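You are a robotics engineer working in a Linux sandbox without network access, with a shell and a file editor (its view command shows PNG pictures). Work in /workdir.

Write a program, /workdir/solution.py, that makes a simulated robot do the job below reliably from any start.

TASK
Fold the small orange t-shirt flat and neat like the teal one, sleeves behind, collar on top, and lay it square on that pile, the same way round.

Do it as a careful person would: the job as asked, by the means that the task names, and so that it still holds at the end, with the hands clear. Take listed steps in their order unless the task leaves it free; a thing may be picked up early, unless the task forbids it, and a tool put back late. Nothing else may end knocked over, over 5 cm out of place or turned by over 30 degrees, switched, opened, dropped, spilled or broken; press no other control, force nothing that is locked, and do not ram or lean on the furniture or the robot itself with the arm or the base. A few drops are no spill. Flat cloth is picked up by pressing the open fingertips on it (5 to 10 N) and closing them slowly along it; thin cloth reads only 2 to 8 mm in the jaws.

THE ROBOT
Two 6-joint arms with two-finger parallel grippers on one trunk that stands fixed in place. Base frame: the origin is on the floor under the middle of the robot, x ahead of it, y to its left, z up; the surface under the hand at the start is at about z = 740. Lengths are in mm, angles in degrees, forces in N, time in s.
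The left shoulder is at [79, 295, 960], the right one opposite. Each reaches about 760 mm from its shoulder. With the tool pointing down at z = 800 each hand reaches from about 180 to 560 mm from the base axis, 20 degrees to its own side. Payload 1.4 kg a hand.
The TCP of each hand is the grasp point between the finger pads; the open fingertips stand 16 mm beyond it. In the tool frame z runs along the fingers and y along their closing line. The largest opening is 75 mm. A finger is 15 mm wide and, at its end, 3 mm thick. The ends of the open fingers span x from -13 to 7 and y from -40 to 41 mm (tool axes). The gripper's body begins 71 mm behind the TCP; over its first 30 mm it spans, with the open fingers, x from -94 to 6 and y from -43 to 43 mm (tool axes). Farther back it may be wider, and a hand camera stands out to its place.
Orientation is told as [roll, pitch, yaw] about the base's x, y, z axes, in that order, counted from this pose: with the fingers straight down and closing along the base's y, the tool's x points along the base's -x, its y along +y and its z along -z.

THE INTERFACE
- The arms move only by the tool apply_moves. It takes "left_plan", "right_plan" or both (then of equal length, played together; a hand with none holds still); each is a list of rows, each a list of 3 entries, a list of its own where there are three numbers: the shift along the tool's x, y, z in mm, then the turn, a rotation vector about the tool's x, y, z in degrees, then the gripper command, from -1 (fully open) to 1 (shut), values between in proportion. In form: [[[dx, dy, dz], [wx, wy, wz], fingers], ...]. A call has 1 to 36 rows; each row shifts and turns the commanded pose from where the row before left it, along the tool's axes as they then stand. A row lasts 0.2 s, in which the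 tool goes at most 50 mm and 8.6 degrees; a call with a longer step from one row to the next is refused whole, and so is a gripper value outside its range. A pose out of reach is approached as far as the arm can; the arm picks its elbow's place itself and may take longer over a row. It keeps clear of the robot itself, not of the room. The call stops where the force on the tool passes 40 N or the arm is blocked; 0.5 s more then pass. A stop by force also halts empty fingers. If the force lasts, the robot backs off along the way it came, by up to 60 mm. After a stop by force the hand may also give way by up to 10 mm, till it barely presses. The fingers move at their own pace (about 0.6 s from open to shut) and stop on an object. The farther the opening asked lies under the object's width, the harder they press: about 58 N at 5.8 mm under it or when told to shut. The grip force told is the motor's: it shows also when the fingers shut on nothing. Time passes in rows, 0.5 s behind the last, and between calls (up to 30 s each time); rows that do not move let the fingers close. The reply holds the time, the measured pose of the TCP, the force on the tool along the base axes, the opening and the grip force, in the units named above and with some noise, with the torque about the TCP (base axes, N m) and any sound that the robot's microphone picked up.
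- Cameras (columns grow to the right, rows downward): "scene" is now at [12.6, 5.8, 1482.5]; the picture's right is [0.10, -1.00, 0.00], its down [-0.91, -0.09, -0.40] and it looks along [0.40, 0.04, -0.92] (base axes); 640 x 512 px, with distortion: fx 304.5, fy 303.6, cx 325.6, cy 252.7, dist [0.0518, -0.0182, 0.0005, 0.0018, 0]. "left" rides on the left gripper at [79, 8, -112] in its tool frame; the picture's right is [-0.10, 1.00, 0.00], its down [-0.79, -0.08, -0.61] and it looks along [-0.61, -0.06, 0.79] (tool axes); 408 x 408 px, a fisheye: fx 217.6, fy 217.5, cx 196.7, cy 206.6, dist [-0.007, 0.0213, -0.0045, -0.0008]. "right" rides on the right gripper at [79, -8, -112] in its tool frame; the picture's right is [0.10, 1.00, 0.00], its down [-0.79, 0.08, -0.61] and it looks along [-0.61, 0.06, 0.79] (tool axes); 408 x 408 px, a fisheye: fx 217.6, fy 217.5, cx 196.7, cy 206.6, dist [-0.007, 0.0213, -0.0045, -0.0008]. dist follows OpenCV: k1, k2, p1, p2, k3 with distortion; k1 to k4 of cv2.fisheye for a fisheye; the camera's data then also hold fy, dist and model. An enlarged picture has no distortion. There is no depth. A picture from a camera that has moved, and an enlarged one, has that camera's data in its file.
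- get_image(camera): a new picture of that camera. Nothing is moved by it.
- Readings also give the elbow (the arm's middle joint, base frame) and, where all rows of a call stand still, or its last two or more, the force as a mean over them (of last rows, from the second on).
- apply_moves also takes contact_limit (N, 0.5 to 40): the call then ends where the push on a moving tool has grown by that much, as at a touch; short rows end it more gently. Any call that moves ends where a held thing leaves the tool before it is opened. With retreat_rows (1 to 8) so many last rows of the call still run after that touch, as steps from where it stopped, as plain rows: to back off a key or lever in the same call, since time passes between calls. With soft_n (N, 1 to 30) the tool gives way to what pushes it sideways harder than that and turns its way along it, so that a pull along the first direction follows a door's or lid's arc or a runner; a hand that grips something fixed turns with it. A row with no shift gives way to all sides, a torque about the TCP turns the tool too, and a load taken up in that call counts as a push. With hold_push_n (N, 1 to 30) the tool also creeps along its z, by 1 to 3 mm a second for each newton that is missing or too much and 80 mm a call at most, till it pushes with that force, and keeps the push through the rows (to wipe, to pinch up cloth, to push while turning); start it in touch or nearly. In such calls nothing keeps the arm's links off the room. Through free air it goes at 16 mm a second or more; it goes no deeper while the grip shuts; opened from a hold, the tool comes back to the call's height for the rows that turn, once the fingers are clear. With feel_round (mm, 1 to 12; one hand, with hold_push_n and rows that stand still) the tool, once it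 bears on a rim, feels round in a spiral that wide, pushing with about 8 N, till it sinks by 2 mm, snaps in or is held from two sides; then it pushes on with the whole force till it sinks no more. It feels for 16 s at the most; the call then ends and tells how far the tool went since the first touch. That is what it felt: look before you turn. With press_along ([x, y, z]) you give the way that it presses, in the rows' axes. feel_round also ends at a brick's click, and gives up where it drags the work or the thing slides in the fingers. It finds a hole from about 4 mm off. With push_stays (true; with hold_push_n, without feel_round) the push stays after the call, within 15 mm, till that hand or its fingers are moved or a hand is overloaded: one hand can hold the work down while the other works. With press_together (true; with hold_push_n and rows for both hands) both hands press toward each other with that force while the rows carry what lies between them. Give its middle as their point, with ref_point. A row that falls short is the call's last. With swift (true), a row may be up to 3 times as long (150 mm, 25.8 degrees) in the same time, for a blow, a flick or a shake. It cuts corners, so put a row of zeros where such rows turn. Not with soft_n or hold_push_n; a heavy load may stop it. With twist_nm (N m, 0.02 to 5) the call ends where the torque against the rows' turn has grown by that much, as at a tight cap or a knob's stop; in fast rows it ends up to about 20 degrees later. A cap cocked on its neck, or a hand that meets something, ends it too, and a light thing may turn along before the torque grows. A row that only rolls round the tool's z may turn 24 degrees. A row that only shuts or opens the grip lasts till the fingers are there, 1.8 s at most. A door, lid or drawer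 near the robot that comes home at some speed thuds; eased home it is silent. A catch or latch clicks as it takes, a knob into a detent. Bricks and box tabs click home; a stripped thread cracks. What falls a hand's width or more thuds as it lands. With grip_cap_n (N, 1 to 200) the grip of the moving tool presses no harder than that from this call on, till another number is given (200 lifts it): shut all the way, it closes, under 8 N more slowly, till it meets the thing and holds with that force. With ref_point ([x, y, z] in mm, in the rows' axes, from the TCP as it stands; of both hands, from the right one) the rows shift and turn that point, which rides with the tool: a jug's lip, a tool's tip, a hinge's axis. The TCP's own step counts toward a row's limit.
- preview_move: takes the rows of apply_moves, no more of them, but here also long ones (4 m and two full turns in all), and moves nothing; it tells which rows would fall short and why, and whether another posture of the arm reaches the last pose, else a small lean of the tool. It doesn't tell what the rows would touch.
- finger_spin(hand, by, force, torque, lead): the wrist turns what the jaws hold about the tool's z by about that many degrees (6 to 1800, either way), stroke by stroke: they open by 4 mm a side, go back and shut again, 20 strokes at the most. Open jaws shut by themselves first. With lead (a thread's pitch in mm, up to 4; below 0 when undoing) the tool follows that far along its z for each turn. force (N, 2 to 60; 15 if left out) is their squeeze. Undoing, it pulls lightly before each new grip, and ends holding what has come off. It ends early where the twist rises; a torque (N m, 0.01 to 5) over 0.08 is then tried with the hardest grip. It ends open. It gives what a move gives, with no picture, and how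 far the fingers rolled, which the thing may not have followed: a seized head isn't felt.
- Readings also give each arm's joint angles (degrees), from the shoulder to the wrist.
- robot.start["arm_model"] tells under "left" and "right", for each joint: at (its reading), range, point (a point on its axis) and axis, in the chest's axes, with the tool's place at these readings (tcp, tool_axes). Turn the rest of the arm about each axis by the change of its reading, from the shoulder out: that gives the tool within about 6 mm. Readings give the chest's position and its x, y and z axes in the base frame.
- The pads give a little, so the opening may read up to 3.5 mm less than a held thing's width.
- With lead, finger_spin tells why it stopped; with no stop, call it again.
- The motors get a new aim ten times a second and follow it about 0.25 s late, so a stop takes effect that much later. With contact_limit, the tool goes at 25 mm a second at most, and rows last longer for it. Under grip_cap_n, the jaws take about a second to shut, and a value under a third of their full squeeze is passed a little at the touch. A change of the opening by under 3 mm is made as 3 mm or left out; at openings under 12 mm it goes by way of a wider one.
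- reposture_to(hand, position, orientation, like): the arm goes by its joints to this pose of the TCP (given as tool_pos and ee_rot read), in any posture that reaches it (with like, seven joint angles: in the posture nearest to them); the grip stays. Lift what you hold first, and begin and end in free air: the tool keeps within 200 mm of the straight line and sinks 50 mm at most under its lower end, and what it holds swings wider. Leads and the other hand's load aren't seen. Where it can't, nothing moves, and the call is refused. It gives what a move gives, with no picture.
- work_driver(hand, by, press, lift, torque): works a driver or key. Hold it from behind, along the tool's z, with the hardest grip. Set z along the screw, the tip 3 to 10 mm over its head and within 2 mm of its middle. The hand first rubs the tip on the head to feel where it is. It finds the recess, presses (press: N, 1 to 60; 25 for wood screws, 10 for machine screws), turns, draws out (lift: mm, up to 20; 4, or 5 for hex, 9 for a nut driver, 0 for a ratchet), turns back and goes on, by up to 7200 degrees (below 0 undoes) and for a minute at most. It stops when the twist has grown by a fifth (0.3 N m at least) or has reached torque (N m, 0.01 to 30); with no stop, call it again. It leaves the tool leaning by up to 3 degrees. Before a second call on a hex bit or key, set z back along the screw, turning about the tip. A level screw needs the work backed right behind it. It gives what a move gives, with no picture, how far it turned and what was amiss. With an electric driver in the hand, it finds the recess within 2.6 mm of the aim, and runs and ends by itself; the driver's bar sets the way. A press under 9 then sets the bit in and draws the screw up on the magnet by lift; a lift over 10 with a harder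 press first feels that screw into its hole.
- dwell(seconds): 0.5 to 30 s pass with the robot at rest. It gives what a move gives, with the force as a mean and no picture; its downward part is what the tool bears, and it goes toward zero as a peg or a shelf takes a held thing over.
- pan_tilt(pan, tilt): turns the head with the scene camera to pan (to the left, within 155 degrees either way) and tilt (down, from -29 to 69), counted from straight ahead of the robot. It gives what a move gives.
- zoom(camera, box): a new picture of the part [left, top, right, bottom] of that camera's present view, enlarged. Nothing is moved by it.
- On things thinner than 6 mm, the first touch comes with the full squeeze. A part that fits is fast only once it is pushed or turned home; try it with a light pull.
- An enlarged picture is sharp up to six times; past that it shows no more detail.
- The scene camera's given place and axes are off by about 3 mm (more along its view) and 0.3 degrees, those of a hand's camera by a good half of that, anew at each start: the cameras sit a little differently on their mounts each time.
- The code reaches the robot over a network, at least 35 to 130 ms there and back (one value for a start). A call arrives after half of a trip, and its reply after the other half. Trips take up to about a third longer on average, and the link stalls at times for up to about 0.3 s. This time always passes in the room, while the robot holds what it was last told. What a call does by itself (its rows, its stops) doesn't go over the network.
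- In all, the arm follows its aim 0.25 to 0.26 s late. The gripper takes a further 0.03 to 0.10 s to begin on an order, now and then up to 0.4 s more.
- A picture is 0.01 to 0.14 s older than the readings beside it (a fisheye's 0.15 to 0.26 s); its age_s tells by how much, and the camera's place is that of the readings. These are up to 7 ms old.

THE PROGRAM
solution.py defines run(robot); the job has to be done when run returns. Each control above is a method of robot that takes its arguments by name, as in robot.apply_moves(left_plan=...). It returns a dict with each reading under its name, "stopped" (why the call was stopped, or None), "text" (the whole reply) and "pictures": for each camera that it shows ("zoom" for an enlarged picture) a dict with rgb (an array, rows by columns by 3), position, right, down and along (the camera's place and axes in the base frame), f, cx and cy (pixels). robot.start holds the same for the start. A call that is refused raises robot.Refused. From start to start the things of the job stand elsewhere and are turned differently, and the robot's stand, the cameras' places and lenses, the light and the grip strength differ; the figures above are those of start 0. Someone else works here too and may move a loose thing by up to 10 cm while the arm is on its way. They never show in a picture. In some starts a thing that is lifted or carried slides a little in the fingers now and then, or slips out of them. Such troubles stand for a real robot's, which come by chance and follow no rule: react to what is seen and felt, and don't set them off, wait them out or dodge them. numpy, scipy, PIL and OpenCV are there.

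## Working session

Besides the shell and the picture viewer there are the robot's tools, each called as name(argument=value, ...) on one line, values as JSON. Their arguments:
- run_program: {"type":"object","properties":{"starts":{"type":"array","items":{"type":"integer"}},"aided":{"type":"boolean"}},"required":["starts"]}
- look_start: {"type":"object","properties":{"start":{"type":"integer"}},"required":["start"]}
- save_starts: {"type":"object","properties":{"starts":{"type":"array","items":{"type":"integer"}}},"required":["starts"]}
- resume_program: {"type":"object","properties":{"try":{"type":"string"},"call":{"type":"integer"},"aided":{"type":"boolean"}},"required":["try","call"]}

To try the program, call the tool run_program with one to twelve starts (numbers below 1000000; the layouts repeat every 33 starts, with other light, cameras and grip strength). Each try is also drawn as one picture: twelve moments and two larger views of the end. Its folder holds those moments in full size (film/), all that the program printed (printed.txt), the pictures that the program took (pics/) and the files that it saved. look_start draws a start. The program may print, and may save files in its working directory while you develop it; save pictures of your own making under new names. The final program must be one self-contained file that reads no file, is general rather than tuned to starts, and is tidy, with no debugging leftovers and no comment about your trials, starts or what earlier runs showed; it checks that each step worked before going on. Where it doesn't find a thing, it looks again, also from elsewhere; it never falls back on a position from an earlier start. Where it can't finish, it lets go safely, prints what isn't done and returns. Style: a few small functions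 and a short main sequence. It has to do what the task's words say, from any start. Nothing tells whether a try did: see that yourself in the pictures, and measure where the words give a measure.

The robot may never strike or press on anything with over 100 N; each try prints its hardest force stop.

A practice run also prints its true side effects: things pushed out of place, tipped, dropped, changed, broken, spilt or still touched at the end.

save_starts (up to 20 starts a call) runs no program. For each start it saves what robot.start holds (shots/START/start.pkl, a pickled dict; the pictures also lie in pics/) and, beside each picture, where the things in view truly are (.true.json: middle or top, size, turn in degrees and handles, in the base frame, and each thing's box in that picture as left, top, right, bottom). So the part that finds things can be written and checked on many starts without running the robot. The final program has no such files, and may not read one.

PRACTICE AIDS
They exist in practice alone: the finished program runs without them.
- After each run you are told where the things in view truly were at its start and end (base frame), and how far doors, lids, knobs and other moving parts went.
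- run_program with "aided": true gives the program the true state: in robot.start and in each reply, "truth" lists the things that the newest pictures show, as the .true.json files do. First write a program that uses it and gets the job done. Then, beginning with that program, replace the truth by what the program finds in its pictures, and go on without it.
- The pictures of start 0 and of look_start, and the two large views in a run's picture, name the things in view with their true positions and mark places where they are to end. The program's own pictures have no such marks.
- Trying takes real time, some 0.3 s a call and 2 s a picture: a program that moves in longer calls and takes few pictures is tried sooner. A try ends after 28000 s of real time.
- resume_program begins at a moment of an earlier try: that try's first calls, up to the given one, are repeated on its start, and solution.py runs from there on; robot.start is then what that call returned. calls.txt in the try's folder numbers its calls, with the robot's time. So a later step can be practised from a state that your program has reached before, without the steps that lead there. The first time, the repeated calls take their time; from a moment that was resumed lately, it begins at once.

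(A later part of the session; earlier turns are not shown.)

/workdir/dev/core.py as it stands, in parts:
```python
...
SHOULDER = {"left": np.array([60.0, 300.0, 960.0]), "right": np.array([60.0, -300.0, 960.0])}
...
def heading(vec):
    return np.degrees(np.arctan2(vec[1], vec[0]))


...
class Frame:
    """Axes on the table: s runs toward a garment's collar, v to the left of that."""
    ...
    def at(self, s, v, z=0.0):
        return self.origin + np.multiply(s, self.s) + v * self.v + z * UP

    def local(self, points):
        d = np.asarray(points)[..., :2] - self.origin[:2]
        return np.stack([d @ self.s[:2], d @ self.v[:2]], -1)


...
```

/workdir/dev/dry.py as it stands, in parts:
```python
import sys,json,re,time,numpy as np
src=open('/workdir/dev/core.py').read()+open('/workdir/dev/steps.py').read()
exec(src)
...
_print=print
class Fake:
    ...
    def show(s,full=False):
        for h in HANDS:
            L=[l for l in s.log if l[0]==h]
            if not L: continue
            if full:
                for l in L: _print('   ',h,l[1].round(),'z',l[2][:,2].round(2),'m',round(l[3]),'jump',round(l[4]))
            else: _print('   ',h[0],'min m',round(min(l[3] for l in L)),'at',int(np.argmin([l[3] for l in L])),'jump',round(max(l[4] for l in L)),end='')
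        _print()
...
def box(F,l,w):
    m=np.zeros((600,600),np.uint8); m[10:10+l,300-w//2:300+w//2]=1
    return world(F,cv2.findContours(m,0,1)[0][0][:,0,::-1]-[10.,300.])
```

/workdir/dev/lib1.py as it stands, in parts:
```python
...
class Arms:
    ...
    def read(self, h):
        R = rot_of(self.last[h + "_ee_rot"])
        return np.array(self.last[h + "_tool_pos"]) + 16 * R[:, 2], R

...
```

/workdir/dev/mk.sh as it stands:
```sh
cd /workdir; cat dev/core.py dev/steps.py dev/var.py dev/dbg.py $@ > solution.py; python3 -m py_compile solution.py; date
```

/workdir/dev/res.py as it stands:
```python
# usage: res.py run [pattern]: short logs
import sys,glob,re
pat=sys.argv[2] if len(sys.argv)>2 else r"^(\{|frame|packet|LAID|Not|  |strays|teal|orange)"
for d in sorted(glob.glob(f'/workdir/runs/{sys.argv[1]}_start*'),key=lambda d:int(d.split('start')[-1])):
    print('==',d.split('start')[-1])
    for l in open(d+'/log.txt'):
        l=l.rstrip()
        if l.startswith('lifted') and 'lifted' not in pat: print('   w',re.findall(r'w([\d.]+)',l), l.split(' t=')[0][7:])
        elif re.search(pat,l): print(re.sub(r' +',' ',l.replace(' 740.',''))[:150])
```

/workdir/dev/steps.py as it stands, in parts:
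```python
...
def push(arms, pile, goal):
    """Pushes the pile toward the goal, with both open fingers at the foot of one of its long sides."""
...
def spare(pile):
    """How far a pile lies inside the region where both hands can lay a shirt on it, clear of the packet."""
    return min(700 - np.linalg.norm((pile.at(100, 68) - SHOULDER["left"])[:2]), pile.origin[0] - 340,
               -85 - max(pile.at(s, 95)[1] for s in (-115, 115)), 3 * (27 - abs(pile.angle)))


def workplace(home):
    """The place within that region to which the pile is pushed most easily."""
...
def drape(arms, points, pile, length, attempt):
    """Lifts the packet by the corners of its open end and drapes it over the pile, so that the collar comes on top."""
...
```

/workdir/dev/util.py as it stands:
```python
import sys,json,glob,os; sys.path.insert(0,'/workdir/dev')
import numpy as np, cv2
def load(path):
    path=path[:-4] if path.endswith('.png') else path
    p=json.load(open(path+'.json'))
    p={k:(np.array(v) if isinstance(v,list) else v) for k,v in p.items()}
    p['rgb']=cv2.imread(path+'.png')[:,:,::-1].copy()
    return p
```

```bash
cd /workdir/dev && python3 - <<'E'
s=open('steps.py').read()
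s=s.replace("""    return min(700 - np.linalg.norm((pile.at(100, 68) - SHOULDER["left"])[:2]), pile.origin[0] - 340,
               -85 - max(pile.at(s, 95)[1] for s in (-115, 115)), 3 * (27 - abs(pile.angle)))""",
"""    stretch = np.linalg.norm((pile.at(100, 68) - SHOULDER["left"])[:2])
    twist = pile.angle - heading(pile.at(-100, -68) - SHOULDER["right"])
    return min(700 - stretch, 3 * (40 - twist), pile.origin[0] - 340, -85 - max(pile.at(s, 95)[1] for s in (-115, 115)))""")
open('steps.py','w').write(s)
E
cat > var.py <<'E'
_H2 = dict(hem=dict(inset=32))
_H3 = dict(hem=dict(slant=45, inset=-1, out=-7, last=45, lean=34, roll=4))
_D2 = dict(drape=dict(roll=8))
_D3 = dict(drape=dict(roll=8, slant=68, back=14))
_R6 = dict(roll=dict(left=6))
VAR = {99: {}, 124: {**_D2, **_R6}, 113: _D3, 110: {**_D2, **_R6},
       105: _H2, 117: {**_H2, **_D2, **_R6}, 131: {**_H2, **_D3}, 114: {**_H3, **_R6},
       104: _H3, 120: {**_H3, **_D2, **_R6}, 122: {**_H3, **_D3}, 103: {**_H3, **_D2}}
E
python3 - <<'E'
exec(open('/workdir/dev/dry.py').read())
P=json.load(open('/workdir/dev/piles_all.json'))
pk=box(Frame((460,18),-2),205,170)
print=lambda *a,**k:None
for i,p in enumerate(sorted(P,key=lambda p:p[1])):
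    home=Frame(p[1:3],p[3]); w=home if spare(home)>0 else workplace(home)
    along,aside=Frame(home.origin,(home.angle+w.angle)/2).local(w.origin)
    a=Fake(); drape(a,pk,w,219,0); 
    if w is not home: push(a,home,w); push(a,w,home)
    _print(p[0],np.round(p[1:]),w.origin[:2].round(),round(w.angle),round(along),round(aside),end=''); a.show()
E
cd /workdir && bash dev/mk.sh
```

```text
32 [ 307. -510.   -3.] [ 370. -260.] -16 21 257    l min m 5 at 0 jump 28    r min m 6 at 6 jump 180
13 [ 311. -457.    5.] [ 370. -260.] -16 40 202    l min m 5 at 0 jump 28    r min m 6 at 6 jump 180
28 [ 328. -395.  -13.] [ 370. -240.] -16 2 161    l min m 5 at 8 jump 25    r min m 6 at 0 jump 180
11 [ 333. -455.   19.] [ 370. -320.] 8 67 123    l min m 5 at 0 jump 28    r min m 4 at 11 jump 180
27 [ 335. -469.   22.] [ 370. -320.] 8 72 135    l min m 5 at 0 jump 28    r min m 4 at 11 jump 180
18 [ 355. -295.  -12.] [ 355. -295.] -12 0 0    l min m 5 at 0 jump 29    r min m 6 at 0 jump 20
19 [ 355. -374.   25.] [ 370. -290.] 12 41 75    l min m 5 at 0 jump 21    r min m 4 at 10 jump 180
22 [ 359. -361.  -18.] [ 380. -270.] -8 0 93    l min m 5 at 7 jump 27    r min m 6 at 0 jump 180
23 [ 359. -329.    2.] [ 359. -329.] 2 0 0    l min m 5 at 0 jump 28    r min m 4 at 10 jump 22
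1 [ 364. -412.    7.] [ 370. -320.] 8 18 90    l min m 5 at 0 jump 28    r min m 4 at 11 jump 180
9 [ 367. -294.   -6.] [ 367. -294.] -6 0 0    l min m 5 at 6 jump 26    r min m 4 at 6 jump 20
17 [ 371. -511.  -11.] [ 380. -310.] 4 -3 201    l min m 5 at 0 jump 27    r min m 3 at 11 jump 180
3 [ 383. -424.   25.] [ 370. -320.] 8 17 103    l min m 5 at 0 jump 28    r min m 4 at 11 jump 180
4 [ 392. -375.    1.] [ 390. -300.] 4 1 75    l min m 5 at 0 jump 27    r min m 4 at 11 jump 180
8 [ 410. -393.   19.] [ 390. -310.] 8 0 85    l min m 5 at 0 jump 29    r min m 4 at 9 jump 180
31 [ 410. -361.  -20.] [ 430. -240.] 0 -1 123    l min m 5 at 0 jump 30    r min m 6 at 0 jump 180
7 [ 415. -405.   10.] [ 400. -300.] 8 2 106    l min m 5 at 0 jump 29    r min m 4 at 6 jump 180
5 [ 420. -565.   20.] [ 370. -310.] 4 4 260    l min m 5 at 8 jump 27    r min m -2 at 29 jump 180
24 [ 428 -560   -5] [ 410. -300.] 12 -2 261    l min m 5 at 0 jump 31    r min m 4 at 10 jump 180
2 [ 430. -476.   31.] [ 370. -310.] 8 -1 177    l min m 5 at 0 jump 28    r min m 0 at 29 jump 180
12 [ 430. -481.   29.] [ 380. -320.] 8 4 169    l min m 5 at 0 jump 29    r min m 2 at 29 jump 180
29 [ 431. -339.    9.] [ 420. -300.] 12 -4 40    l min m 5 at 0 jump 32    r min m 4 at 10 jump 180
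16 [ 436. -288.   11.] [ 436. -288.] 11 0 0    l min m 5 at 0 jump 38    r min m 4 at 10 jump 29
30 [ 436. -395.   31.] [ 390. -280.] 12 -1 124    l min m 5 at 0 jump 24    r min m 4 at 11 jump 180
6 [ 442. -287.  -29.] [ 460. -210.] -4 -5 79    l min m 5 at 7 jump 30    r min m 4 at 7 jump 171
14 [ 444. -491.  -23.] [ 470. -250.] 12 3 242    l min m 5 at 0 jump 32    r min m 4 at 10 jump 180
21 [ 444. -333.   32.] [ 410. -260.] 20 1 81    l min m 5 at 0 jump 26    r min m 4 at 7 jump 180
0 [ 449. -390.   24.] [ 420. -300.] 12 0 95    l min m 5 at 0 jump 32    r min m 4 at 10 jump 180
26 [ 454 -433    2] [ 440. -270.] 8 0 164    l min m 5 at 8 jump 36    r min m 4 at 7 jump 180
20 [ 469. -318.    1.] [ 460. -250.] 12 -1 69    l min m 5 at 8 jump 39    r min m 4 at 9 jump 180
10 [ 470. -477.   13.] [ 430. -290.] 12 1 191    l min m 5 at 0 jump 32    r min m 4 at 8 jump 180
15 [ 552. -340.   11.] [ 500. -240.] 20 -23 110    l min m 5 at 0 jump 38    r min m 4 at 10 jump 179
25 [ 558. -482.   20.] [ 480. -260.] 20 3 235    l min m 5 at 0 jump 37    r min m 4 at 8 jump 180
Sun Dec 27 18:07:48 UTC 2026
```

run_program(starts=[99,124,113,110,105,117,131,114,104,120,122,103])

```text
start 99: the program ran to its end; ended at 438 s after 304 calls; force stops 8, the hardest at 47 N; side effects: none; picture: runs/047_start99/film.png
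truly, at the start (base frame, mm): small orange t-shirt middle [445.0, 68.0, 742.0], its own corners (two of the hem, then the upper outer ends) [[697.0, 201.0, 742.0], [652.0, -129.0, 742.0], [297.0, -167.0, 743.0], [365.0, 333.0, 743.0]], the middle of its top edge [244.0, 95.0, 742.0], 100% lying open; folded teal t-shirt middle [449.0, -390.0, 771.0], turned 114.0 degrees; folded yellow t-shirt middle [437.0, -386.0, 750.0], turned 112.0 degrees
truly, at the end (base frame, mm): small orange t-shirt middle [502.0, -290.0, 780.0], its own corners (two of the hem, then the upper outer ends) [[395.0, -385.0, 796.0], [394.0, -360.0, 814.0], [553.0, -226.0, 768.0], [491.0, -241.0, 766.0]], the middle of its top edge [535.0, -155.0, 742.0], 35% lying open

start 124: the program ran to its end; ended at 429 s after 319 calls; force stops 6, the hardest at 52 N; side effects: none; picture: runs/047_start124/film.png
truly, at the start (base frame, mm): small orange t-shirt middle [511.0, -51.0, 742.0], its own corners (two of the hem, then the upper outer ends) [[764.0, 81.0, 742.0], [717.0, -249.0, 742.0], [362.0, -285.0, 743.0], [433.0, 215.0, 743.0]], the middle of its top edge [310.0, -23.0, 742.0], 100% lying open; folded teal t-shirt middle [558.0, -482.0, 771.0], turned 110.0 degrees; folded yellow t-shirt middle [545.0, -480.0, 750.0], turned 107.0 degrees
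truly, at the end (base frame, mm): small orange t-shirt middle [556.0, 26.0, 752.0], its own corners (two of the hem, then the upper outer ends) [[635.0, -83.0, 742.0], [645.0, 94.0, 747.0], [571.0, 5.0, 756.0], [595.0, 19.0, 762.0]], the middle of its top edge [673.0, -1.0, 742.0], 30% lying open

start 113: the program ran to its end; ended at 253 s after 174 calls; force stops 3, the hardest at 47 N; side effects: none; picture: runs/047_start113/film.png
truly, at the start (base frame, mm): small orange t-shirt middle [447.0, -19.0, 742.0], its own corners (two of the hem, then the upper outer ends) [[712.0, 86.0, 742.0], [631.0, -237.0, 742.0], [274.0, -235.0, 743.0], [398.0, 254.0, 743.0]], the middle of its top edge [250.0, 31.0, 742.0], 100% lying open; folded teal t-shirt middle [444.0, -491.0, 771.0], turned 67.0 degrees; folded yellow t-shirt middle [439.0, -484.0, 750.0], turned 65.0 degrees
truly, at the end (base frame, mm): small orange t-shirt middle [461.0, -465.0, 799.0], its own corners (two of the hem, then the upper outer ends) [[403.0, -489.0, 802.0], [435.0, -452.0, 832.0], [540.0, -449.0, 805.0], [539.0, -560.0, 757.0]], the middle of its top edge [465.0, -446.0, 830.0], 28% lying open; folded teal t-shirt middle [443.0, -479.0, 771.0], turned 70.0 degrees; folded yellow t-shirt middle [434.0, -474.0, 750.0], turned 69.0 degrees

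start 110: the program ran to its end; ended at 420 s after 316 calls; force stops 6, the hardest at 49 N; side effects: none; picture: runs/047_start110/film.png
truly, at the start (base frame, mm): small orange t-shirt middle [427.0, -14.0, 742.0], its own corners (two of the hem, then the upper outer ends) [[623.0, 193.0, 742.0], [686.0, -134.0, 742.0], [362.0, -284.0, 743.0], [267.0, 212.0, 743.0]], the middle of its top edge [228.0, -53.0, 742.0], 100% lying open; folded teal t-shirt middle [333.0, -455.0, 771.0], turned 109.0 degrees; folded yellow t-shirt middle [320.0, -454.0, 750.0], turned 107.0 degrees
truly, at the end (base frame, mm): small orange t-shirt middle [400.0, -395.0, 778.0], its own corners (two of the hem, then the upper outer ends) [[287.0, -512.0, 814.0], [301.0, -382.0, 798.0], [477.0, -371.0, 757.0], [445.0, -333.0, 762.0]], the middle of its top edge [535.0, -303.0, 742.0], 44% lying open; folded teal t-shirt middle [320.0, -429.0, 771.0], turned 99.0 degrees; folded yellow t-shirt middle [315.0, -415.0, 750.0], turned 91.0 degrees

start 105: the program ran to its end; ended at 424 s after 287 calls; force stops 3, the hardest at 42 N; side effects: none; picture: runs/047_start105/film.png
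truly, at the start (base frame, mm): small orange t-shirt middle [498.0, 158.0, 742.0], its own corners (two of the hem, then the upper outer ends) [[737.0, 314.0, 742.0], [722.0, -18.0, 742.0], [372.0, -89.0, 743.0], [394.0, 415.0, 743.0]], the middle of its top edge [295.0, 167.0, 742.0], 100% lying open; folded teal t-shirt middle [442.0, -287.0, 771.0], turned 61.0 degrees; folded yellow t-shirt middle [438.0, -280.0, 750.0], turned 58.0 degrees
truly, at the end (base frame, mm): small orange t-shirt middle [526.0, -218.0, 784.0], its own corners (two of the hem, then the upper outer ends) [[427.0, -290.0, 813.0], [454.0, -215.0, 808.0], [617.0, -238.0, 768.0], [536.0, -156.0, 757.0]], the middle of its top edge [625.0, -114.0, 742.0], 35% lying open

start 117: the program ran to its end; ended at 353 s after 260 calls; force stops 2, the hardest at 40 N; side effects: none; picture: runs/047_start117/film.png
truly, at the start (base frame, mm): small orange t-shirt middle [445.0, 132.0, 742.0], its own corners (two of the hem, then the upper outer ends) [[654.0, 326.0, 742.0], [695.0, -5.0, 742.0], [362.0, -133.0, 743.0], [300.0, 368.0, 743.0]], the middle of its top edge [244.0, 107.0, 742.0], 100% lying open; folded teal t-shirt middle [355.0, -295.0, 771.0], turned 78.0 degrees; folded yellow t-shirt middle [347.0, -282.0, 750.0], turned 76.0 degrees
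truly, at the end (base frame, mm): small orange t-shirt middle [430.0, -272.0, 781.0], its own corners (two of the hem, then the upper outer ends) [[322.0, -317.0, 796.0], [308.0, -242.0, 786.0], [509.0, -269.0, 763.0], [512.0, -221.0, 761.0]], the middle of its top edge [572.0, -200.0, 742.0], 43% lying open; folded teal t-shirt middle [355.0, -295.0, 771.0], turned 78.0 degrees

start 131: the program ran to its end; ended at 332 s after 250 calls; force stops 3, the hardest at 44 N; side effects: none; picture: runs/047_start131/film.png
truly, at the start (base frame, mm): small orange t-shirt middle [429.0, -59.0, 742.0], its own corners (two of the hem, then the upper outer ends) [[671.0, 92.0, 742.0], [649.0, -240.0, 742.0], [297.0, -303.0, 743.0], [331.0, 201.0, 743.0]], the middle of its top edge [227.0, -45.0, 742.0], 100% lying open; folded teal t-shirt middle [307.0, -510.0, 771.0], turned 87.0 degrees; folded yellow t-shirt middle [297.0, -498.0, 750.0], turned 84.0 degrees
truly, at the end (base frame, mm): small orange t-shirt middle [252.0, -542.0, 799.0], its own corners (two of the hem, then the upper outer ends) [[158.0, -534.0, 794.0], [159.0, -510.0, 792.0], [270.0, -568.0, 800.0], [223.0, -519.0, 791.0]], the middle of its top edge [167.0, -507.0, 798.0], 22% lying open; folded teal t-shirt middle [287.0, -528.0, 771.0], turned 83.0 degrees; folded yellow t-shirt middle [276.0, -518.0, 750.0], turned 82.0 degrees

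start 114: the program ran to its end; ended at 408 s after 286 calls; force stops 0; side effects: none; picture: runs/047_start114/film.png
truly, at the start (base frame, mm): small orange t-shirt middle [520.0, 131.0, 742.0], its own corners (two of the hem, then the upper outer ends) [[713.0, 340.0, 742.0], [781.0, 14.0, 742.0], [459.0, -140.0, 743.0], [357.0, 354.0, 743.0]], the middle of its top edge [321.0, 89.0, 742.0], 100% lying open; folded teal t-shirt middle [552.0, -340.0, 771.0], turned 101.0 degrees
truly, at the end (base frame, mm): small orange t-shirt middle [548.0, 28.0, 753.0], its own corners (two of the hem, then the upper outer ends) [[658.0, -56.0, 759.0], [657.0, 71.0, 744.0], [575.0, 18.0, 749.0], [569.0, 30.0, 768.0]], the middle of its top edge [660.0, 38.0, 742.0], 28% lying open

start 104: the program ran to its end; ended at 462 s after 319 calls; force stops 1, the hardest at 40 N; side effects: child pile was pushed out of place; picture: runs/047_start104/film.png
truly, at the start (base frame, mm): small orange t-shirt middle [420.0, -47.0, 742.0], its own corners (two of the hem, then the upper outer ends) [[676.0, 78.0, 742.0], [620.0, -250.0, 742.0], [265.0, -277.0, 743.0], [349.0, 221.0, 743.0]], the middle of its top edge [220.0, -13.0, 742.0], 100% lying open; folded teal t-shirt middle [420.0, -565.0, 771.0], turned 110.0 degrees; folded yellow t-shirt middle [407.0, -564.0, 750.0], turned 107.0 degrees
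truly, at the end (base frame, mm): small orange t-shirt middle [408.0, -502.0, 778.0], its own corners (two of the hem, then the upper outer ends) [[283.0, -573.0, 795.0], [303.0, -468.0, 787.0], [495.0, -469.0, 750.0], [460.0, -421.0, 771.0]], the middle of its top edge [550.0, -420.0, 742.0], 45% lying open; folded teal t-shirt middle [325.0, -520.0, 771.0], turned 83.0 degrees; folded yellow t-shirt middle [327.0, -506.0, 750.0], turned 74.0 degrees

start 120: the program ran to its end; ended at 487 s after 347 calls; force stops 0; side effects: none; picture: runs/047_start120/film.png
truly, at the start (base frame, mm): small orange t-shirt middle [403.0, 85.0, 742.0], its own corners (two of the hem, then the upper outer ends) [[595.0, 296.0, 742.0], [664.0, -30.0, 742.0], [344.0, -186.0, 743.0], [238.0, 307.0, 743.0]], the middle of its top edge [205.0, 42.0, 742.0], 100% lying open; folded teal t-shirt middle [444.0, -333.0, 771.0], turned 122.0 degrees; folded yellow t-shirt middle [432.0, -328.0, 750.0], turned 119.0 degrees
truly, at the end (base frame, mm): small orange t-shirt middle [499.0, -266.0, 777.0], its own corners (two of the hem, then the upper outer ends) [[437.0, -389.0, 788.0], [397.0, -298.0, 796.0], [544.0, -244.0, 761.0], [512.0, -201.0, 771.0]], the middle of its top edge [527.0, -134.0, 742.0], 41% lying open

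start 122: the program ran to its end; ended at 258 s after 188 calls; force stops 0; side effects: none; picture: runs/047_start122/film.png
truly, at the start (base frame, mm): small orange t-shirt middle [426.0, 54.0, 742.0], its own corners (two of the hem, then the upper outer ends) [[662.0, 215.0, 742.0], [653.0, -118.0, 742.0], [305.0, -195.0, 743.0], [317.0, 309.0, 743.0]], the middle of its top edge [223.0, 59.0, 742.0], 100% lying open; folded teal t-shirt middle [359.0, -329.0, 771.0], turned 92.0 degrees; folded yellow t-shirt middle [348.0, -322.0, 750.0], turned 89.0 degrees
truly, at the end (base frame, mm): small orange t-shirt middle [417.0, -296.0, 783.0], its own corners (two of the hem, then the upper outer ends) [[314.0, -365.0, 803.0], [307.0, -261.0, 810.0], [485.0, -308.0, 777.0], [500.0, -272.0, 783.0]], the middle of its top edge [543.0, -221.0, 742.0], 41% lying open; folded teal t-shirt middle [359.0, -329.0, 771.0], turned 92.0 degrees; folded yellow t-shirt middle [348.0, -322.0, 750.0], turned 89.0 degrees

start 103: the program ran to its end; ended at 271 s after 202 calls; force stops 0; side effects: none; picture: runs/047_start103/film.png
truly, at the start (base frame, mm): small orange t-shirt middle [452.0, 44.0, 742.0], its own corners (two of the hem, then the upper outer ends) [[659.0, 240.0, 742.0], [704.0, -90.0, 742.0], [372.0, -221.0, 743.0], [304.0, 279.0, 743.0]], the middle of its top edge [251.0, 17.0, 742.0], 100% lying open; folded teal t-shirt middle [392.0, -375.0, 771.0], turned 91.0 degrees; folded yellow t-shirt middle [381.0, -367.0, 750.0], turned 89.0 degrees
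truly, at the end (base frame, mm): small orange t-shirt middle [457.0, 13.0, 747.0], its own corners (two of the hem, then the upper outer ends) [[234.0, -86.0, 749.0], [237.0, 92.0, 765.0], [550.0, -13.0, 757.0], [537.0, 10.0, 757.0]], the middle of its top edge [658.0, 22.0, 742.0], 57% lying open; folded teal t-shirt middle [392.0, -375.0, 771.0], turned 91.0 degrees; folded yellow t-shirt middle [381.0, -367.0, 750.0], turned 89.0 degrees
```

```bash
cd /workdir/dev && python3 res.py 047 "^(Not|  |packet|corners|LAID|strays|hang|across|down)" | sed 's/ t=[0-9/]*//' | cut -c1-170 | head -230
```

```text
== 99
   w ['0.0', '3.5'] [-2.8  5.7]
   w ['1.6', '2.2'] [-3.9  6.6]
 !! off left [269. 212. 732.] [ 33. -10. 11.] ["left joints allow a turn about the tool's z of: [130.0, -120.0]", "right joints allow a turn about the
   w ['1.9', '3.5'] [-2.   5.5]
 stopped: stopped in row 3 (left hand): the force on the tool passed its limit at 40 N (the readings are from after the stop); the []
 stopped: stopped in row 2 (left hand): the force on the tool passed its limit at 47 N (the readings are from after the stop); the []
 stopped: stopped in row 2 (left hand): the force on the tool passed its limit at 45 N (the readings are from after the stop); the []
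 stopped: stopped in row 3 (right hand): the force on the tool passed its limit at 40 N (the readings are from after the stop); th []
 stopped: stopped in row 3 (right hand): the force on the tool passed its limit at 41 N (the readings are from after the stop); th []
 stopped: stopped in row 2 (right hand): the force on the tool passed its limit at 40 N (the readings are from after the stop); th []
 stopped: stopped in row 2 (right hand): the force on the tool passed its limit at 40 N (the readings are from after the stop); th []
   w ['2.2', '2.9'] [-2.   5.5]
packet [560. 17.] -0.2 [217. 166.]
corners [181. 52.] [181. -55.]
   w ['0.0', '2.2'] [-2.   5.5]
packet [565. 20.] 0.7 [216. 164.]
corners [176. 49.] [176. -49.]
   w ['1.9', '3.5'] [-2.   5.5]
hang | l [ 474 79 1005] e[-1 1 3] F[-3 0 -2] w1.9 | r [ 478 -38 1004] e[1 2 2] F[2 1 1] w3.2
across | l [ 525 -229 971] e[-3 0 7] F[-3 3 0] w1.9 | r [ 540 -344 968] e[-1 1 2] F[-3 1 -1] w3.2
down | l [ 361 -246 815] e[2 0 5] F[1 0 1] w1.9 | r [ 375 -363 810] e[ 4 1 -1] F[1 0 0] w3.2
LAID [49. 48.] 48.7 [374. 210.] [-122. -78.] [207. 226.]
 !! margin right [ 442. -259. 755.] 389.0 [ 47. 96. 55. -25. 135.]
 stopped: None ['right hand out of reach, approached as far as the arm can: row 11 (row 11: joint 6 at its end (1 is at the shoulder); short by 6.0 mm
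 !! off right [ 294. -367. ] [ 47. -12. 39.] ["right joints allow a turn about the tool's z of: [20.0, -230.0]", 'stops so far: 7, the hardest at 47 N
 stopped: stopped in row 2 (right hand): the force on the tool passed its limit at 40 N (the readings are from after the stop); th []
Not done: the pile could not be pushed into place
== 103
   w ['2.1', '3.5'] [-3.3 -1.8]
   w ['0.0', '3.5'] [-0.9  0. ]
 !! margin left [547. 178. 758.] 511.0 [76. 31. 81. -1. 99.]
 !! off left [547. 178. 758.] [36. -4. 10.] ["left joints allow a turn about the tool's z of: [0.0, -10.0]", "right joints allow a turn about the tool
 !! off left [547. 178. 738.] [38. -4. 21.] ["left joints allow a turn about the tool's z of: [10.0, -10.0]", "right joints allow a turn about the too
 !! off left [547. 178. 728.] [36. -4. 18.] ["left joints allow a turn about the tool's z of: [10.0, -10.0]", "right joints allow a turn about the too
 !! margin left [547. 178. 758.] 511.0 [76. 31. 81. -1. 99.]
 !! off left [547. 178. 758.] [43. -6. -1.] ["left joints allow a turn about the tool's z of: [10.0, -10.0]", "right joints allow a turn about the too
 !! off left [526. 188. 712.] [18. -7. 33.] ["left joints allow a turn about the tool's z of: [40.0, -10.0]", "right joints allow a turn about the too
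   w ['1.8', '2.1'] [2.4 2.2]
 stopped: None ['right hand out of reach, approached as far as the arm can: row 2 (row 2: the arm would meet the other arm; short by 8.0 mm and 0.0 de
 stopped: None ['right hand out of reach, approached as far as the arm can: row 1 (row 1: the arm would meet the other arm; short by 21.0 mm and 0.0 d
 stopped: stopped in row 1 (right hand): the held thing left the tool; the commanded pose is now the measured one []
   w ['0.0', '0.0'] [2.4 2.2]
   w ['0.0', '1.8'] [2.4 2.2]
Not done: the shirt does not lie as it should for the next fold
== 104
   w ['0.0', '2.1'] [-5. -4.]
   w ['2.7', '2.0'] [-4.9 -2.6]
 !! off left [268. 213. 730.] [ 34. -10. 13.] ["left joints allow a turn about the tool's z of: [130.0, -120.0]", "right joints allow a turn about the
   w ['0.0', '3.4'] [-3.4 -3.7]
   w ['0.0', '3.9'] [-3.1 -3.7]
   w ['3.1', '2.0'] [-2.3 -3.8]
   w ['2.5', '2.8'] [-2.3 -3.8]
packet [565. 23.] 0.2 [229. 196.]
corners [181. 72.] [181. -75.]
   w ['2.2', '2.5'] [-2.3 -3.8]
hang | l [ 468 108 1014] e[-1 2 4] F[-3 0 -1] w2.2 | r [ 468 -62 1011] e[-2 0 0] F[-2 0 -3] w2.2
across | l [ 483 -242 979] e[-2 -1 10] F[-2 4 -2] w2.2 | r [ 481 -407 974] e[-1 1 3] F[ 1 -1 1] w2.2
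down | l [ 313 -238 812] e[ 3 -2 2] F[ 3 -4 0] w2.2 | r [ 309 -401 811] e[ 3 3 -1] F[2 0 0] w2.2
LAID [33. 33.] 29.8 [344. 229.] [-117. -116.] [190. 198.]
 !! margin right [ 402. -423. 755.] 375.0 [ 44. 101. 54. -23. 138.]
 stopped: None ['right hand out of reach, approached as far as the arm can: row 17 (row 17: joint 6 at its end (1 is at the shoulder); short by 14.0 m
 !! margin right [ 348. -489. 754.] 329.0 [ 40. 115. 40. -30. 129.]
 stopped: stopped in row 4 (right hand): the force on the tool changed by as much as was asked; the commanded pose now lies on the []
 !! margin right [ 350. -497. 755.] 340.0 [ 41. 111. 43. -30. 127.]
 stopped: stopped in row 2 (right hand): the force on the tool changed by as much as was asked; the commanded pose now lies on the []
 stopped: stopped in row 3 (right hand): the force on the tool passed its limit at 40 N (the readings are from after the stop); th []
 !! margin right [ 347. -505. 755.] 346.0 [ 41. 110. 45. -28. 132.]
 stopped: None ['right hand out of reach, approached as far as the arm can: row 3 (row 3: joint 6 at its end (1 is at the shoulder); short by 13.0 mm 
Not done: the pile could not be pushed into place
== 105
   w ['3.0', '3.8'] [ -1.5 -12.3]
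 !! off left [264. 238. 730.] [40. -8. 13.] ["left joints allow a turn about the tool's z of: [130.0, -120.0]", "right joints allow a turn about the t
   w ['0.0', '3.5'] [  0.1 -12.5]
   w ['0.0', '3.5'] [  1.5 -12.1]
   w ['3.5', '2.0'] [  2.5 -12.5]
 stopped: stopped in row 1 (left hand): the force on the tool passed its limit at 42 N (the readings are from after the stop); the []
 stopped: stopped in row 2 (left hand): the force on the tool passed its limit at 42 N (the readings are from after the stop); the []
 stopped: stopped in row 3 (left hand): the force on the tool passed its limit at 40 N (the readings are from after the stop); the []
   w ['4.8', '3.5'] [  2.5 -12.5]
packet [583. 37.] -1.1 [225. 191.]
corners [181. 70.] [181. -70.]
   w ['2.5', '0.8'] [  2.5 -12.5]
packet [582. 40.] -5.5 [222. 190.]
corners [178. 65.] [178. -64.]
   w ['3.0', '1.8'] [  2.5 -12.5]
hang | l [ 497 123 1002] e[-1 -1 -5] F[3 0 1] w3.0 | r [ 486 -24 1000] e[ 2 2 -6] F[3 1 0] w1.8
across | l [ 575 -162 975] e[0 0 8] F[-3 2 -1] w3.0 | r [ 557 -304 970] e[2 5 3] F[-5 0 -2] w1.8
down | l [ 404 -142 807] e[ 1 -4 -3] F[ 3 -4 0] w3.0 | r [ 387 -285 810] e[ 3 3 -1] F[2 0 0] w1.8
LAID [21. 50.] 43.0 [318. 218.] [-117. -84.] [150. 213.]
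== 110
   w ['0.0', '2.2'] [-2.   8.4]
   w ['2.4', '2.4'] [-1.9  8.5]
 !! off left [265. 211. 731.] [33. -9. 12.] ["left joints allow a turn about the tool's z of: [130.0, -120.0]", "right joints allow a turn about the t
   w ['0.0', '3.6'] [-1.3  7.8]
   w ['0.0', '2.2'] [-1.6  8.2]
   w ['3.6', '3.1'] [-1.4  7.7]
 stopped: stopped in row 1 (left hand): the force on the tool passed its limit at 44 N (the readings are from after the stop); the []
 stopped: stopped in row 2 (left hand): the force on the tool passed its limit at 48 N (the readings are from after the stop); the []
 stopped: stopped in row 1 (right hand): the force on the tool passed its limit at 40 N (the readings are from after the stop); th []
   w ['2.4', '0.0'] [-1.4  7.7]
 stopped: stopped in row 3 (left hand): the force on the tool passed its limit at 40 N (the readings are from after the stop); the []
 stopped: stopped in row 2 (left hand): the force on the tool passed its limit at 44 N (the readings are from after the stop); the []
 stopped: stopped in row 2 (left hand): the force on the tool passed its limit at 49 N (the readings are from after the stop); the []
   w ['3.1', '1.9'] [-1.4  7.7]
packet [582. 27.] -3.7 [234. 213.]
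corners [181. 83.] [181. -80.]
   w ['2.2', '2.6'] [-1.4  7.7]
hang | l [ 498 122 1008] e[ 1 -3 -2] F[-2 0 -2] w1.9 | r [ 491 -67 1024] e[ 5 -9 14] F[-4 0 -3] w2.6
across | l [ 470 -214 977] e[-2 -2 7] F[-4 3 -2] w1.9 | r [ 497 -403 976] e[ 5 -8 5] F[-1 0 0] w2.6
down | l [ 303 -232 819] e[ 5 -1 9] F[1 0 1] w1.9 | r [ 318 -415 812] e[ 0 -1 0] F[ 2 -1 -1] w2.6
LAID [49. 22.] 20.7 [338. 253.] [ -92. -115.] [211. 170.]
== 113
   w ['1.9', '3.4'] [ 0.4 -4.1]
 !! off left [269. 214. 731.] [ 35. -13. 12.] ["left joints allow a turn about the tool's z of: [130.0, -120.0]", "right joints allow a turn about the
   w ['1.6', '1.6'] [ 2.1 -5.1]
 stopped: stopped in row 3 (left hand): the force on the tool passed its limit at 40 N (the readings are from after the stop); the []
 stopped: stopped in row 2 (left hand): the force on the tool passed its limit at 43 N (the readings are from after the stop); the []
 stopped: stopped in row 2 (left hand): the force on the tool passed its limit at 47 N (the readings are from after the stop); the []
   w ['4.0', '2.2'] [ 2.1 -5.1]
packet [574. 27.] 4.3 [219. 180.]
corners [182. 58.] [182. -59.]
   w ['3.1', '2.8'] [ 2.1 -5.1]
hang | l [ 479 87 1014] e[ 1 -1 2] F[-3 0 -2] w2.8 | r [ 487 -47 1007] e[-2 2 -4] F[4 2 1] w2.8
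across | l [ 539 -185 978] e[-3 -3 8] F[0 0 1] w2.8 | r [ 565 -315 973] e[-3 2 2] F[0 1 0] w2.8
down | l [ 378 -216 816] e[ 9 -3 5] F[0 1 0] w2.8 | r [ 396 -346 812] e[2 2 1] F[3 0 1] w2.8
LAID [16. 4.] 0.3 [236. 235.] [-102. -114.] [133. 120.]
== 114
   w ['0.0', '3.5'] [-1.1 -8.1]
   w ['2.6', '3.5'] [-0.1 -7.5]
   w ['0.0', '3.5'] [ 1.1 -6.1]
   w ['1.9', '0.0'] [ 3.  -2.9]
   w ['1.6', '1.9'] [ 3.9 -3.2]
   w ['2.2', '1.9'] [ 3.9 -3.2]
Not done: the pile could not be pushed into place
== 117
   w ['0.0', '3.5'] [-2.3 -7.7]
   w ['0.8', '3.7'] [-1.  -6.5]
   w ['2.9', '2.2'] [-1. -7.]
 !! off left [268. 217. 733.] [34. -9. 11.] ["left joints allow a turn about the tool's z of: [130.0, -120.0]", "right joints allow a turn about the t
   w ['0.0', '3.5'] [ 0.2 -7.6]
 !! margin left [548. 194. 729.] 511.0 [ 86. 31. 77. -35. 85.]
 !! margin left [548. 194. 729.] 511.0 [ 86. 31. 77. -35. 85.]
   w ['0.0', '2.1'] [ 1.9 -8. ]
   w ['3.5', '3.4'] [ 2.8 -8.3]
 stopped: stopped in row 3 (right hand): the force on the tool passed its limit at 40 N (the readings are from after the stop); th []
 stopped: stopped in row 1 (left hand): the force on the tool passed its limit at 40 N (the readings are from after the stop); the []
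   w ['3.4', '3.4'] [ 2.8 -8.3]
packet [570. 11.] 10.1 [213. 193.]
corners [173. 74.] [180. -74.]
   w ['2.2', '2.4'] [ 2.8 -8.3]
hang | l [ 470 79 1001] e[ 1 1 -3] F[-1 0 -2] w2.2 | r [498 -87 995] e[ 0 0 -9] F[-2 -1 -2] w2.2
across | l [ 464 -233 969] e[-2 0 4] F[-3 2 -1] w2.2 | r [ 433 -396 970] e[1 1 4] F[0 0 0] w2.2
down | l [ 302 -199 808] e[ 4 0 -2] F[-2 2 0] w2.2 | r [ 267 -362 810] e[ 3 1 -1] F[ 1 -1 -1] w2.2
LAID [35. 32.] 30.3 [350. 220.] [-123. -101.] [199. 195.]
== 120
   w ['0.0', '3.5'] [-7.6 -2.9]
   w ['0.0', '2.1'] [-8.6 -2.2]
   w ['3.4', '2.2'] [-9.2 -2.2]
 !! margin left [559. 191. 758.] 512.0 [77. 28. 81. -1. 98.]
 !! margin left [559. 191. 738.] 511.0 [78. 31. 77. -1. 98.]
 !! margin left [559. 191. 758.] 512.0 [77. 28. 81. -1. 98.]
   w ['0.0', '3.4'] [-5.6 -3. ]
 !! margin left [559. 191. 758.] 512.0 [77. 28. 81. -1. 98.]
 !! margin left [558. 196. 758.] 518.0 [ 92. 14. 88. -37. 85.]
 !! margin left [558. 196. 738.] 519.0 [ 94. 14. 86. -37. 85.]
 stopped: None ['left hand out of reach, approached as far as the arm can: row 1 (row 1: joint 4 at its end (1 is at the shoulder); short by 5.0 mm an
 !! margin left [588. 195. 739.] 517.0 [ 94. 14. 77. -39. 85.]
 !! margin left [588. 195. 739.] 517.0 [ 94. 14. 77. -39. 85.]
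 !! margin left [588. 195. 758.] 516.0 [ 89. 19. 76. -39. 85.]
   w ['1.7', '3.9'] [-3.5 -1.7]
 stopped: stopped in row 1 (left hand): the held thing left the tool; the commanded pose is now the measured one []
   w ['0.0', '2.5'] [-3.5 -1.7]
   w ['2.1', '3.2'] [-3.5 -1.7]
packet [560. 10.] 5.1 [231. 209.]
corners [181. 81.] [181. -82.]
   w ['2.7', '2.2'] [-3.5 -1.7]
hang | l [ 456 93 1013] e[-1 0 3] F[-2 0 -2] w2.5 | r [ 472 -90 1004] e[-2 0 -7] F[-3 0 -2] w2.2
across | l [ 479 -144 976] e[ 0 -1 7] F[ 0 -2 0] w2.5 | r [ 529 -316 971] e[-3 3 0] F[-3 2 -1] w2.2
down | l [ 315 -195 819] e[ 4 -2 8] F[0 1 0] w2.5 | r [ 365 -367 809] e[ 2 3 -2] F[3 0 0] w2.2
LAID [51. 17.] 31.6 [349. 239.] [ -84. -119.] [203. 188.]
 !! margin right [ 413. -232. 755.] 367.0 [ 45. 103. 50. -28. 121.]
 stopped: None ['right hand out of reach, approached as far as the arm can: row 13 (row 13: joint 6 at its end (1 is at the shoulder); short by 9.0 mm
Not done: the pile could not be pushed into place
== 122
   w ['1.8', '3.5'] [-2.8 -5. ]
   w ['0.7', '3.5'] [ 2.6 -4.5]
   w ['1.8', '3.8'] [ 5.1 -3.8]
   w ['3.5', '2.4'] [ 5.1 -3.8]
packet [573. 25.] 0.7 [223. 204.]
corners [182. 74.] [170. -74.]
   w ['3.1', '2.4'] [ 5.1 -3.8]
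hang | l [ 480 105 1006] e[ 0 -4 3] F[-5 0 -3] w3.1 | r [ 481 -57 1000] e[-1 3 -3] F[ 0 1 -1] w2.4
across | l [ 452 -251 976] e[-3 -7 13] F[-5 3 -1] w3.1 | r [ 456 -408 970] e[-3 4 5] F[0 1 0] w2.4
down | l [ 291 -257 822] e[ 6 -10 12] F[ 0 -2 1] w3.1 | r [ 288 -409 810] e[ 0 7 -1] F[ 2 1 -1] w2.4
LAID [37. 28.] 16.9 [303. 227.] [-105. -97.] [179. 176.]
== 124
   w ['0.0', '3.7'] [-1.4 10.9]
   w ['2.0', '2.7'] [-1.8 11.5]
 !! off left [266. 214. 731.] [ 35. -11. 11.] ["left joints allow a turn about the tool's z of: [130.0, -120.0]", "right joints allow a turn about the
   w ['0.0', '2.0'] [-1.5  8.2]
   w ['2.4', '3.1'] [-2.2 10. ]
 stopped: stopped in row 1 (right hand): the force on the tool passed its limit at 41 N (the readings are from after the stop); th []
 stopped: stopped in row 2 (left hand): the force on the tool passed its limit at 52 N (the readings are from after the stop); the []
   w ['2.0', '0.0'] [-2.2 10. ]
 stopped: stopped in row 2 (left hand): the force on the tool passed its limit at 47 N (the readings are from after the stop); the []
 stopped: stopped in row 2 (left hand): the force on the tool passed its limit at 46 N (the readings are from after the stop); the []
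   w ['2.4', '0.0'] [-2.2 10. ]
 stopped: stopped in row 2 (left hand): the force on the tool passed its limit at 48 N (the readings are from after the stop); the []
 stopped: stopped in row 2 (left hand): the force on the tool passed its limit at 47 N (the readings are from after the stop); the []
   w ['2.4', '2.0'] [-2.2 10. ]
packet [563. 33.] 1.1 [227. 211.]
corners [171. 81.] [177. -78.]
   w ['0.3', '3.4'] [-2.2 10. ]
packet [565. 32.] 1.5 [229. 211.]
corners [159. 80.] [167. -74.]
   w ['0.7', '2.7'] [-2.2 10. ]
packet [560. 33.] -1.6 [231. 215.]
corners [162. 77.] [157. -70.]
   w ['0.0', '3.4'] [-2.2 10. ]
packet [563. 33.] -4.5 [229. 222.]
corners [156. 80.] [155. -68.]
   w ['0.0', '3.4'] [-2.2 10. ]
Not done: the folded shirt is not on the pile
== 131
   w ['2.0', '2.6'] [3.3 1.7]
 !! off left [270. 215. 731.] [ 32. -13. 12.] ["left joints allow a turn about the tool's z of: [120.0, -120.0]", "right joints allow a turn about the
   w ['0.0', '3.0'] [4.2 2.5]
   w ['0.0', '3.3'] [5.2 5.6]
   w ['2.6', '3.0'] [6.3 4.4]
```

View /workdir/runs/047_start122/film.png

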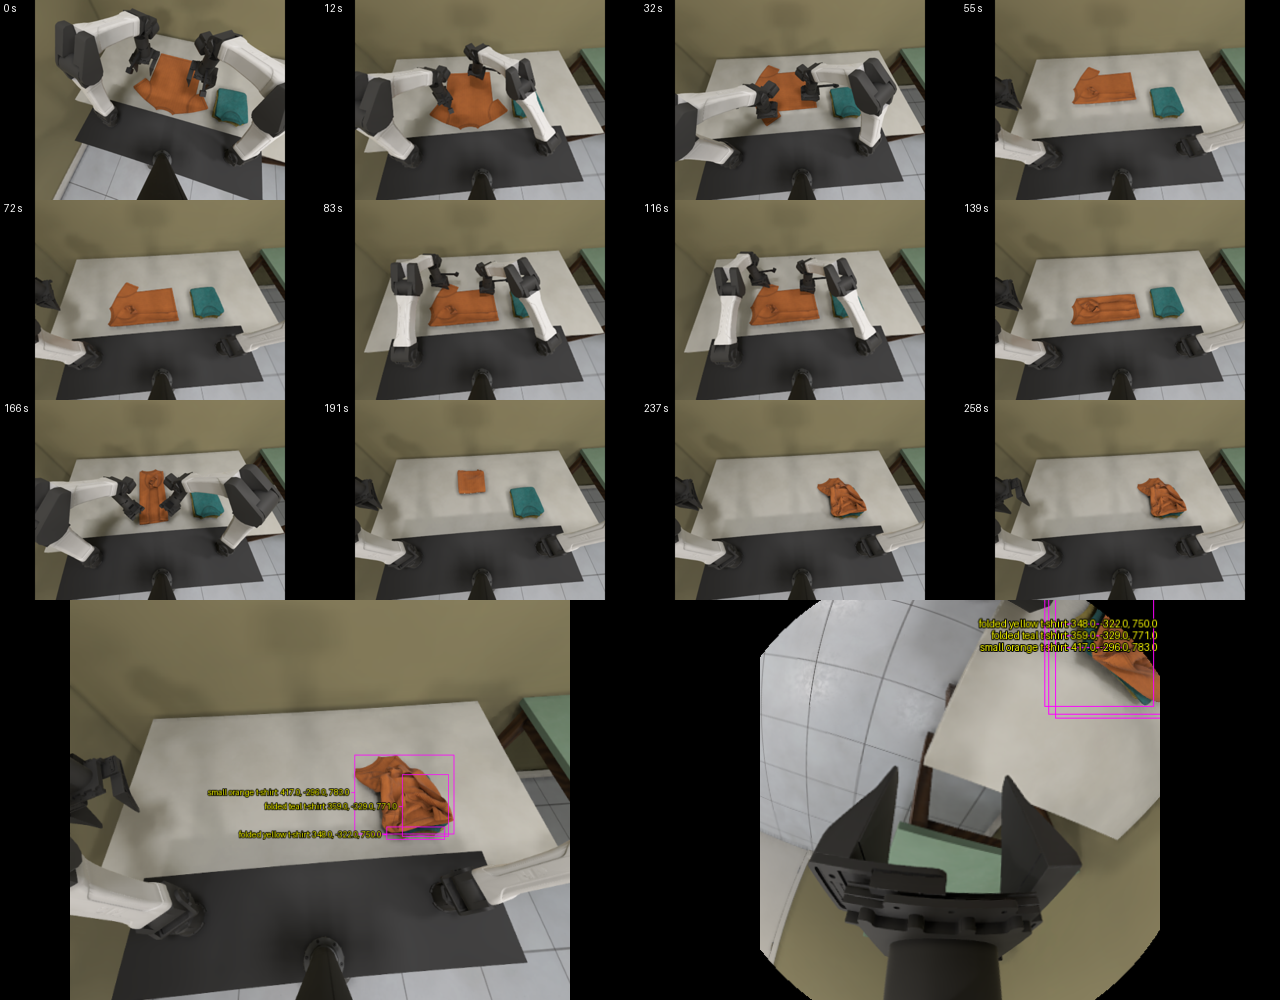

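```bash
cd /workdir/dev && cat > pin2.py <<'E'
import sys,glob,re,collections
T=collections.defaultdict(list)
for d in sorted(glob.glob(f'/workdir/runs/{sys.argv[1]}_start*')):
    L=open(d+'/log.txt').read().split('\n'); v=eval(L[0]); base=v.get('roll',{}).get('left',3)
    side=1; att=0
    for l in L:
        if l.startswith('shut'): sh=re.findall(r'w([\d.]+)',l)
        if l.startswith('lifted') and side<3:
            w=re.findall(r'w([\d.]+)',l); r=(0,5,-5,5)[att]
            T['L',side,base+r].append(sh[0]+'>'+w[0]); T['R',side,r].append(w[1]); att+=1
        if l.startswith('over'): side+=1; att=0
for k in sorted(T): print(k,' '.join(T[k]))
E
python3 pin2.py 047; python3 pk.py a 047 99,124,113,110,105,117,131,114,104,120,122 330 6
```

```text
('L', 1, 1) 2.9>2.9 3.4>3.4
('L', 1, 3) 2.4>2.1 0.0>0.0 3.0>3.0 1.9>1.9 1.8>1.8 2.0>2.0 0.0>0.0
('L', 1, 6) 0.0>0.0 0.0>0.0 0.0>0.0 0.0>0.0 0.0>0.0
('L', 1, 8) 2.7>2.7 1.6>1.6
('L', 1, 11) 2.4>2.4 2.6>2.6 0.8>0.8 0.0>0.0 2.0>2.0
('L', 2, -2) 3.1>3.1 3.5>3.5 2.6>2.6
('L', 2, 1) 3.6>3.6 1.9>1.6 3.5>3.5
('L', 2, 3) 0.0>0.0 0.0>0.0 0.0>0.0 1.6>1.6 1.0>0.7 0.0>0.0 2.2>1.9
('L', 2, 6) 0.0>0.0 0.0>0.0 0.2>0.0 0.0>0.0 0.0>0.0
('L', 2, 8) 1.8>1.8 0.0>0.0 0.0>0.0 1.8>1.8 0.0>0.0
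('L', 2, 11) 0.0>0.0 1.9>1.9 0.0>0.0 1.7>1.7 2.4>2.4
('R', 1, -5) 2.2 2.2
('R', 1, 0) 3.5 2.1 3.8 2.2 3.4 3.5 3.5 3.5 3.5 3.7 2.6 3.5
('R', 1, 5) 2.0 2.4 3.5 3.7 2.1 2.7 2.2
('R', 2, -5) 2.0 2.0 3.1 1.9 3.4 3.0
('R', 2, 0) 3.5 3.4 3.5 3.6 1.6 3.5 3.5 3.4 3.5 2.0 3.0 3.5
('R', 2, 5) 2.1 3.9 3.5 2.2 0.0 2.1 3.9 3.8 3.1 3.3
```

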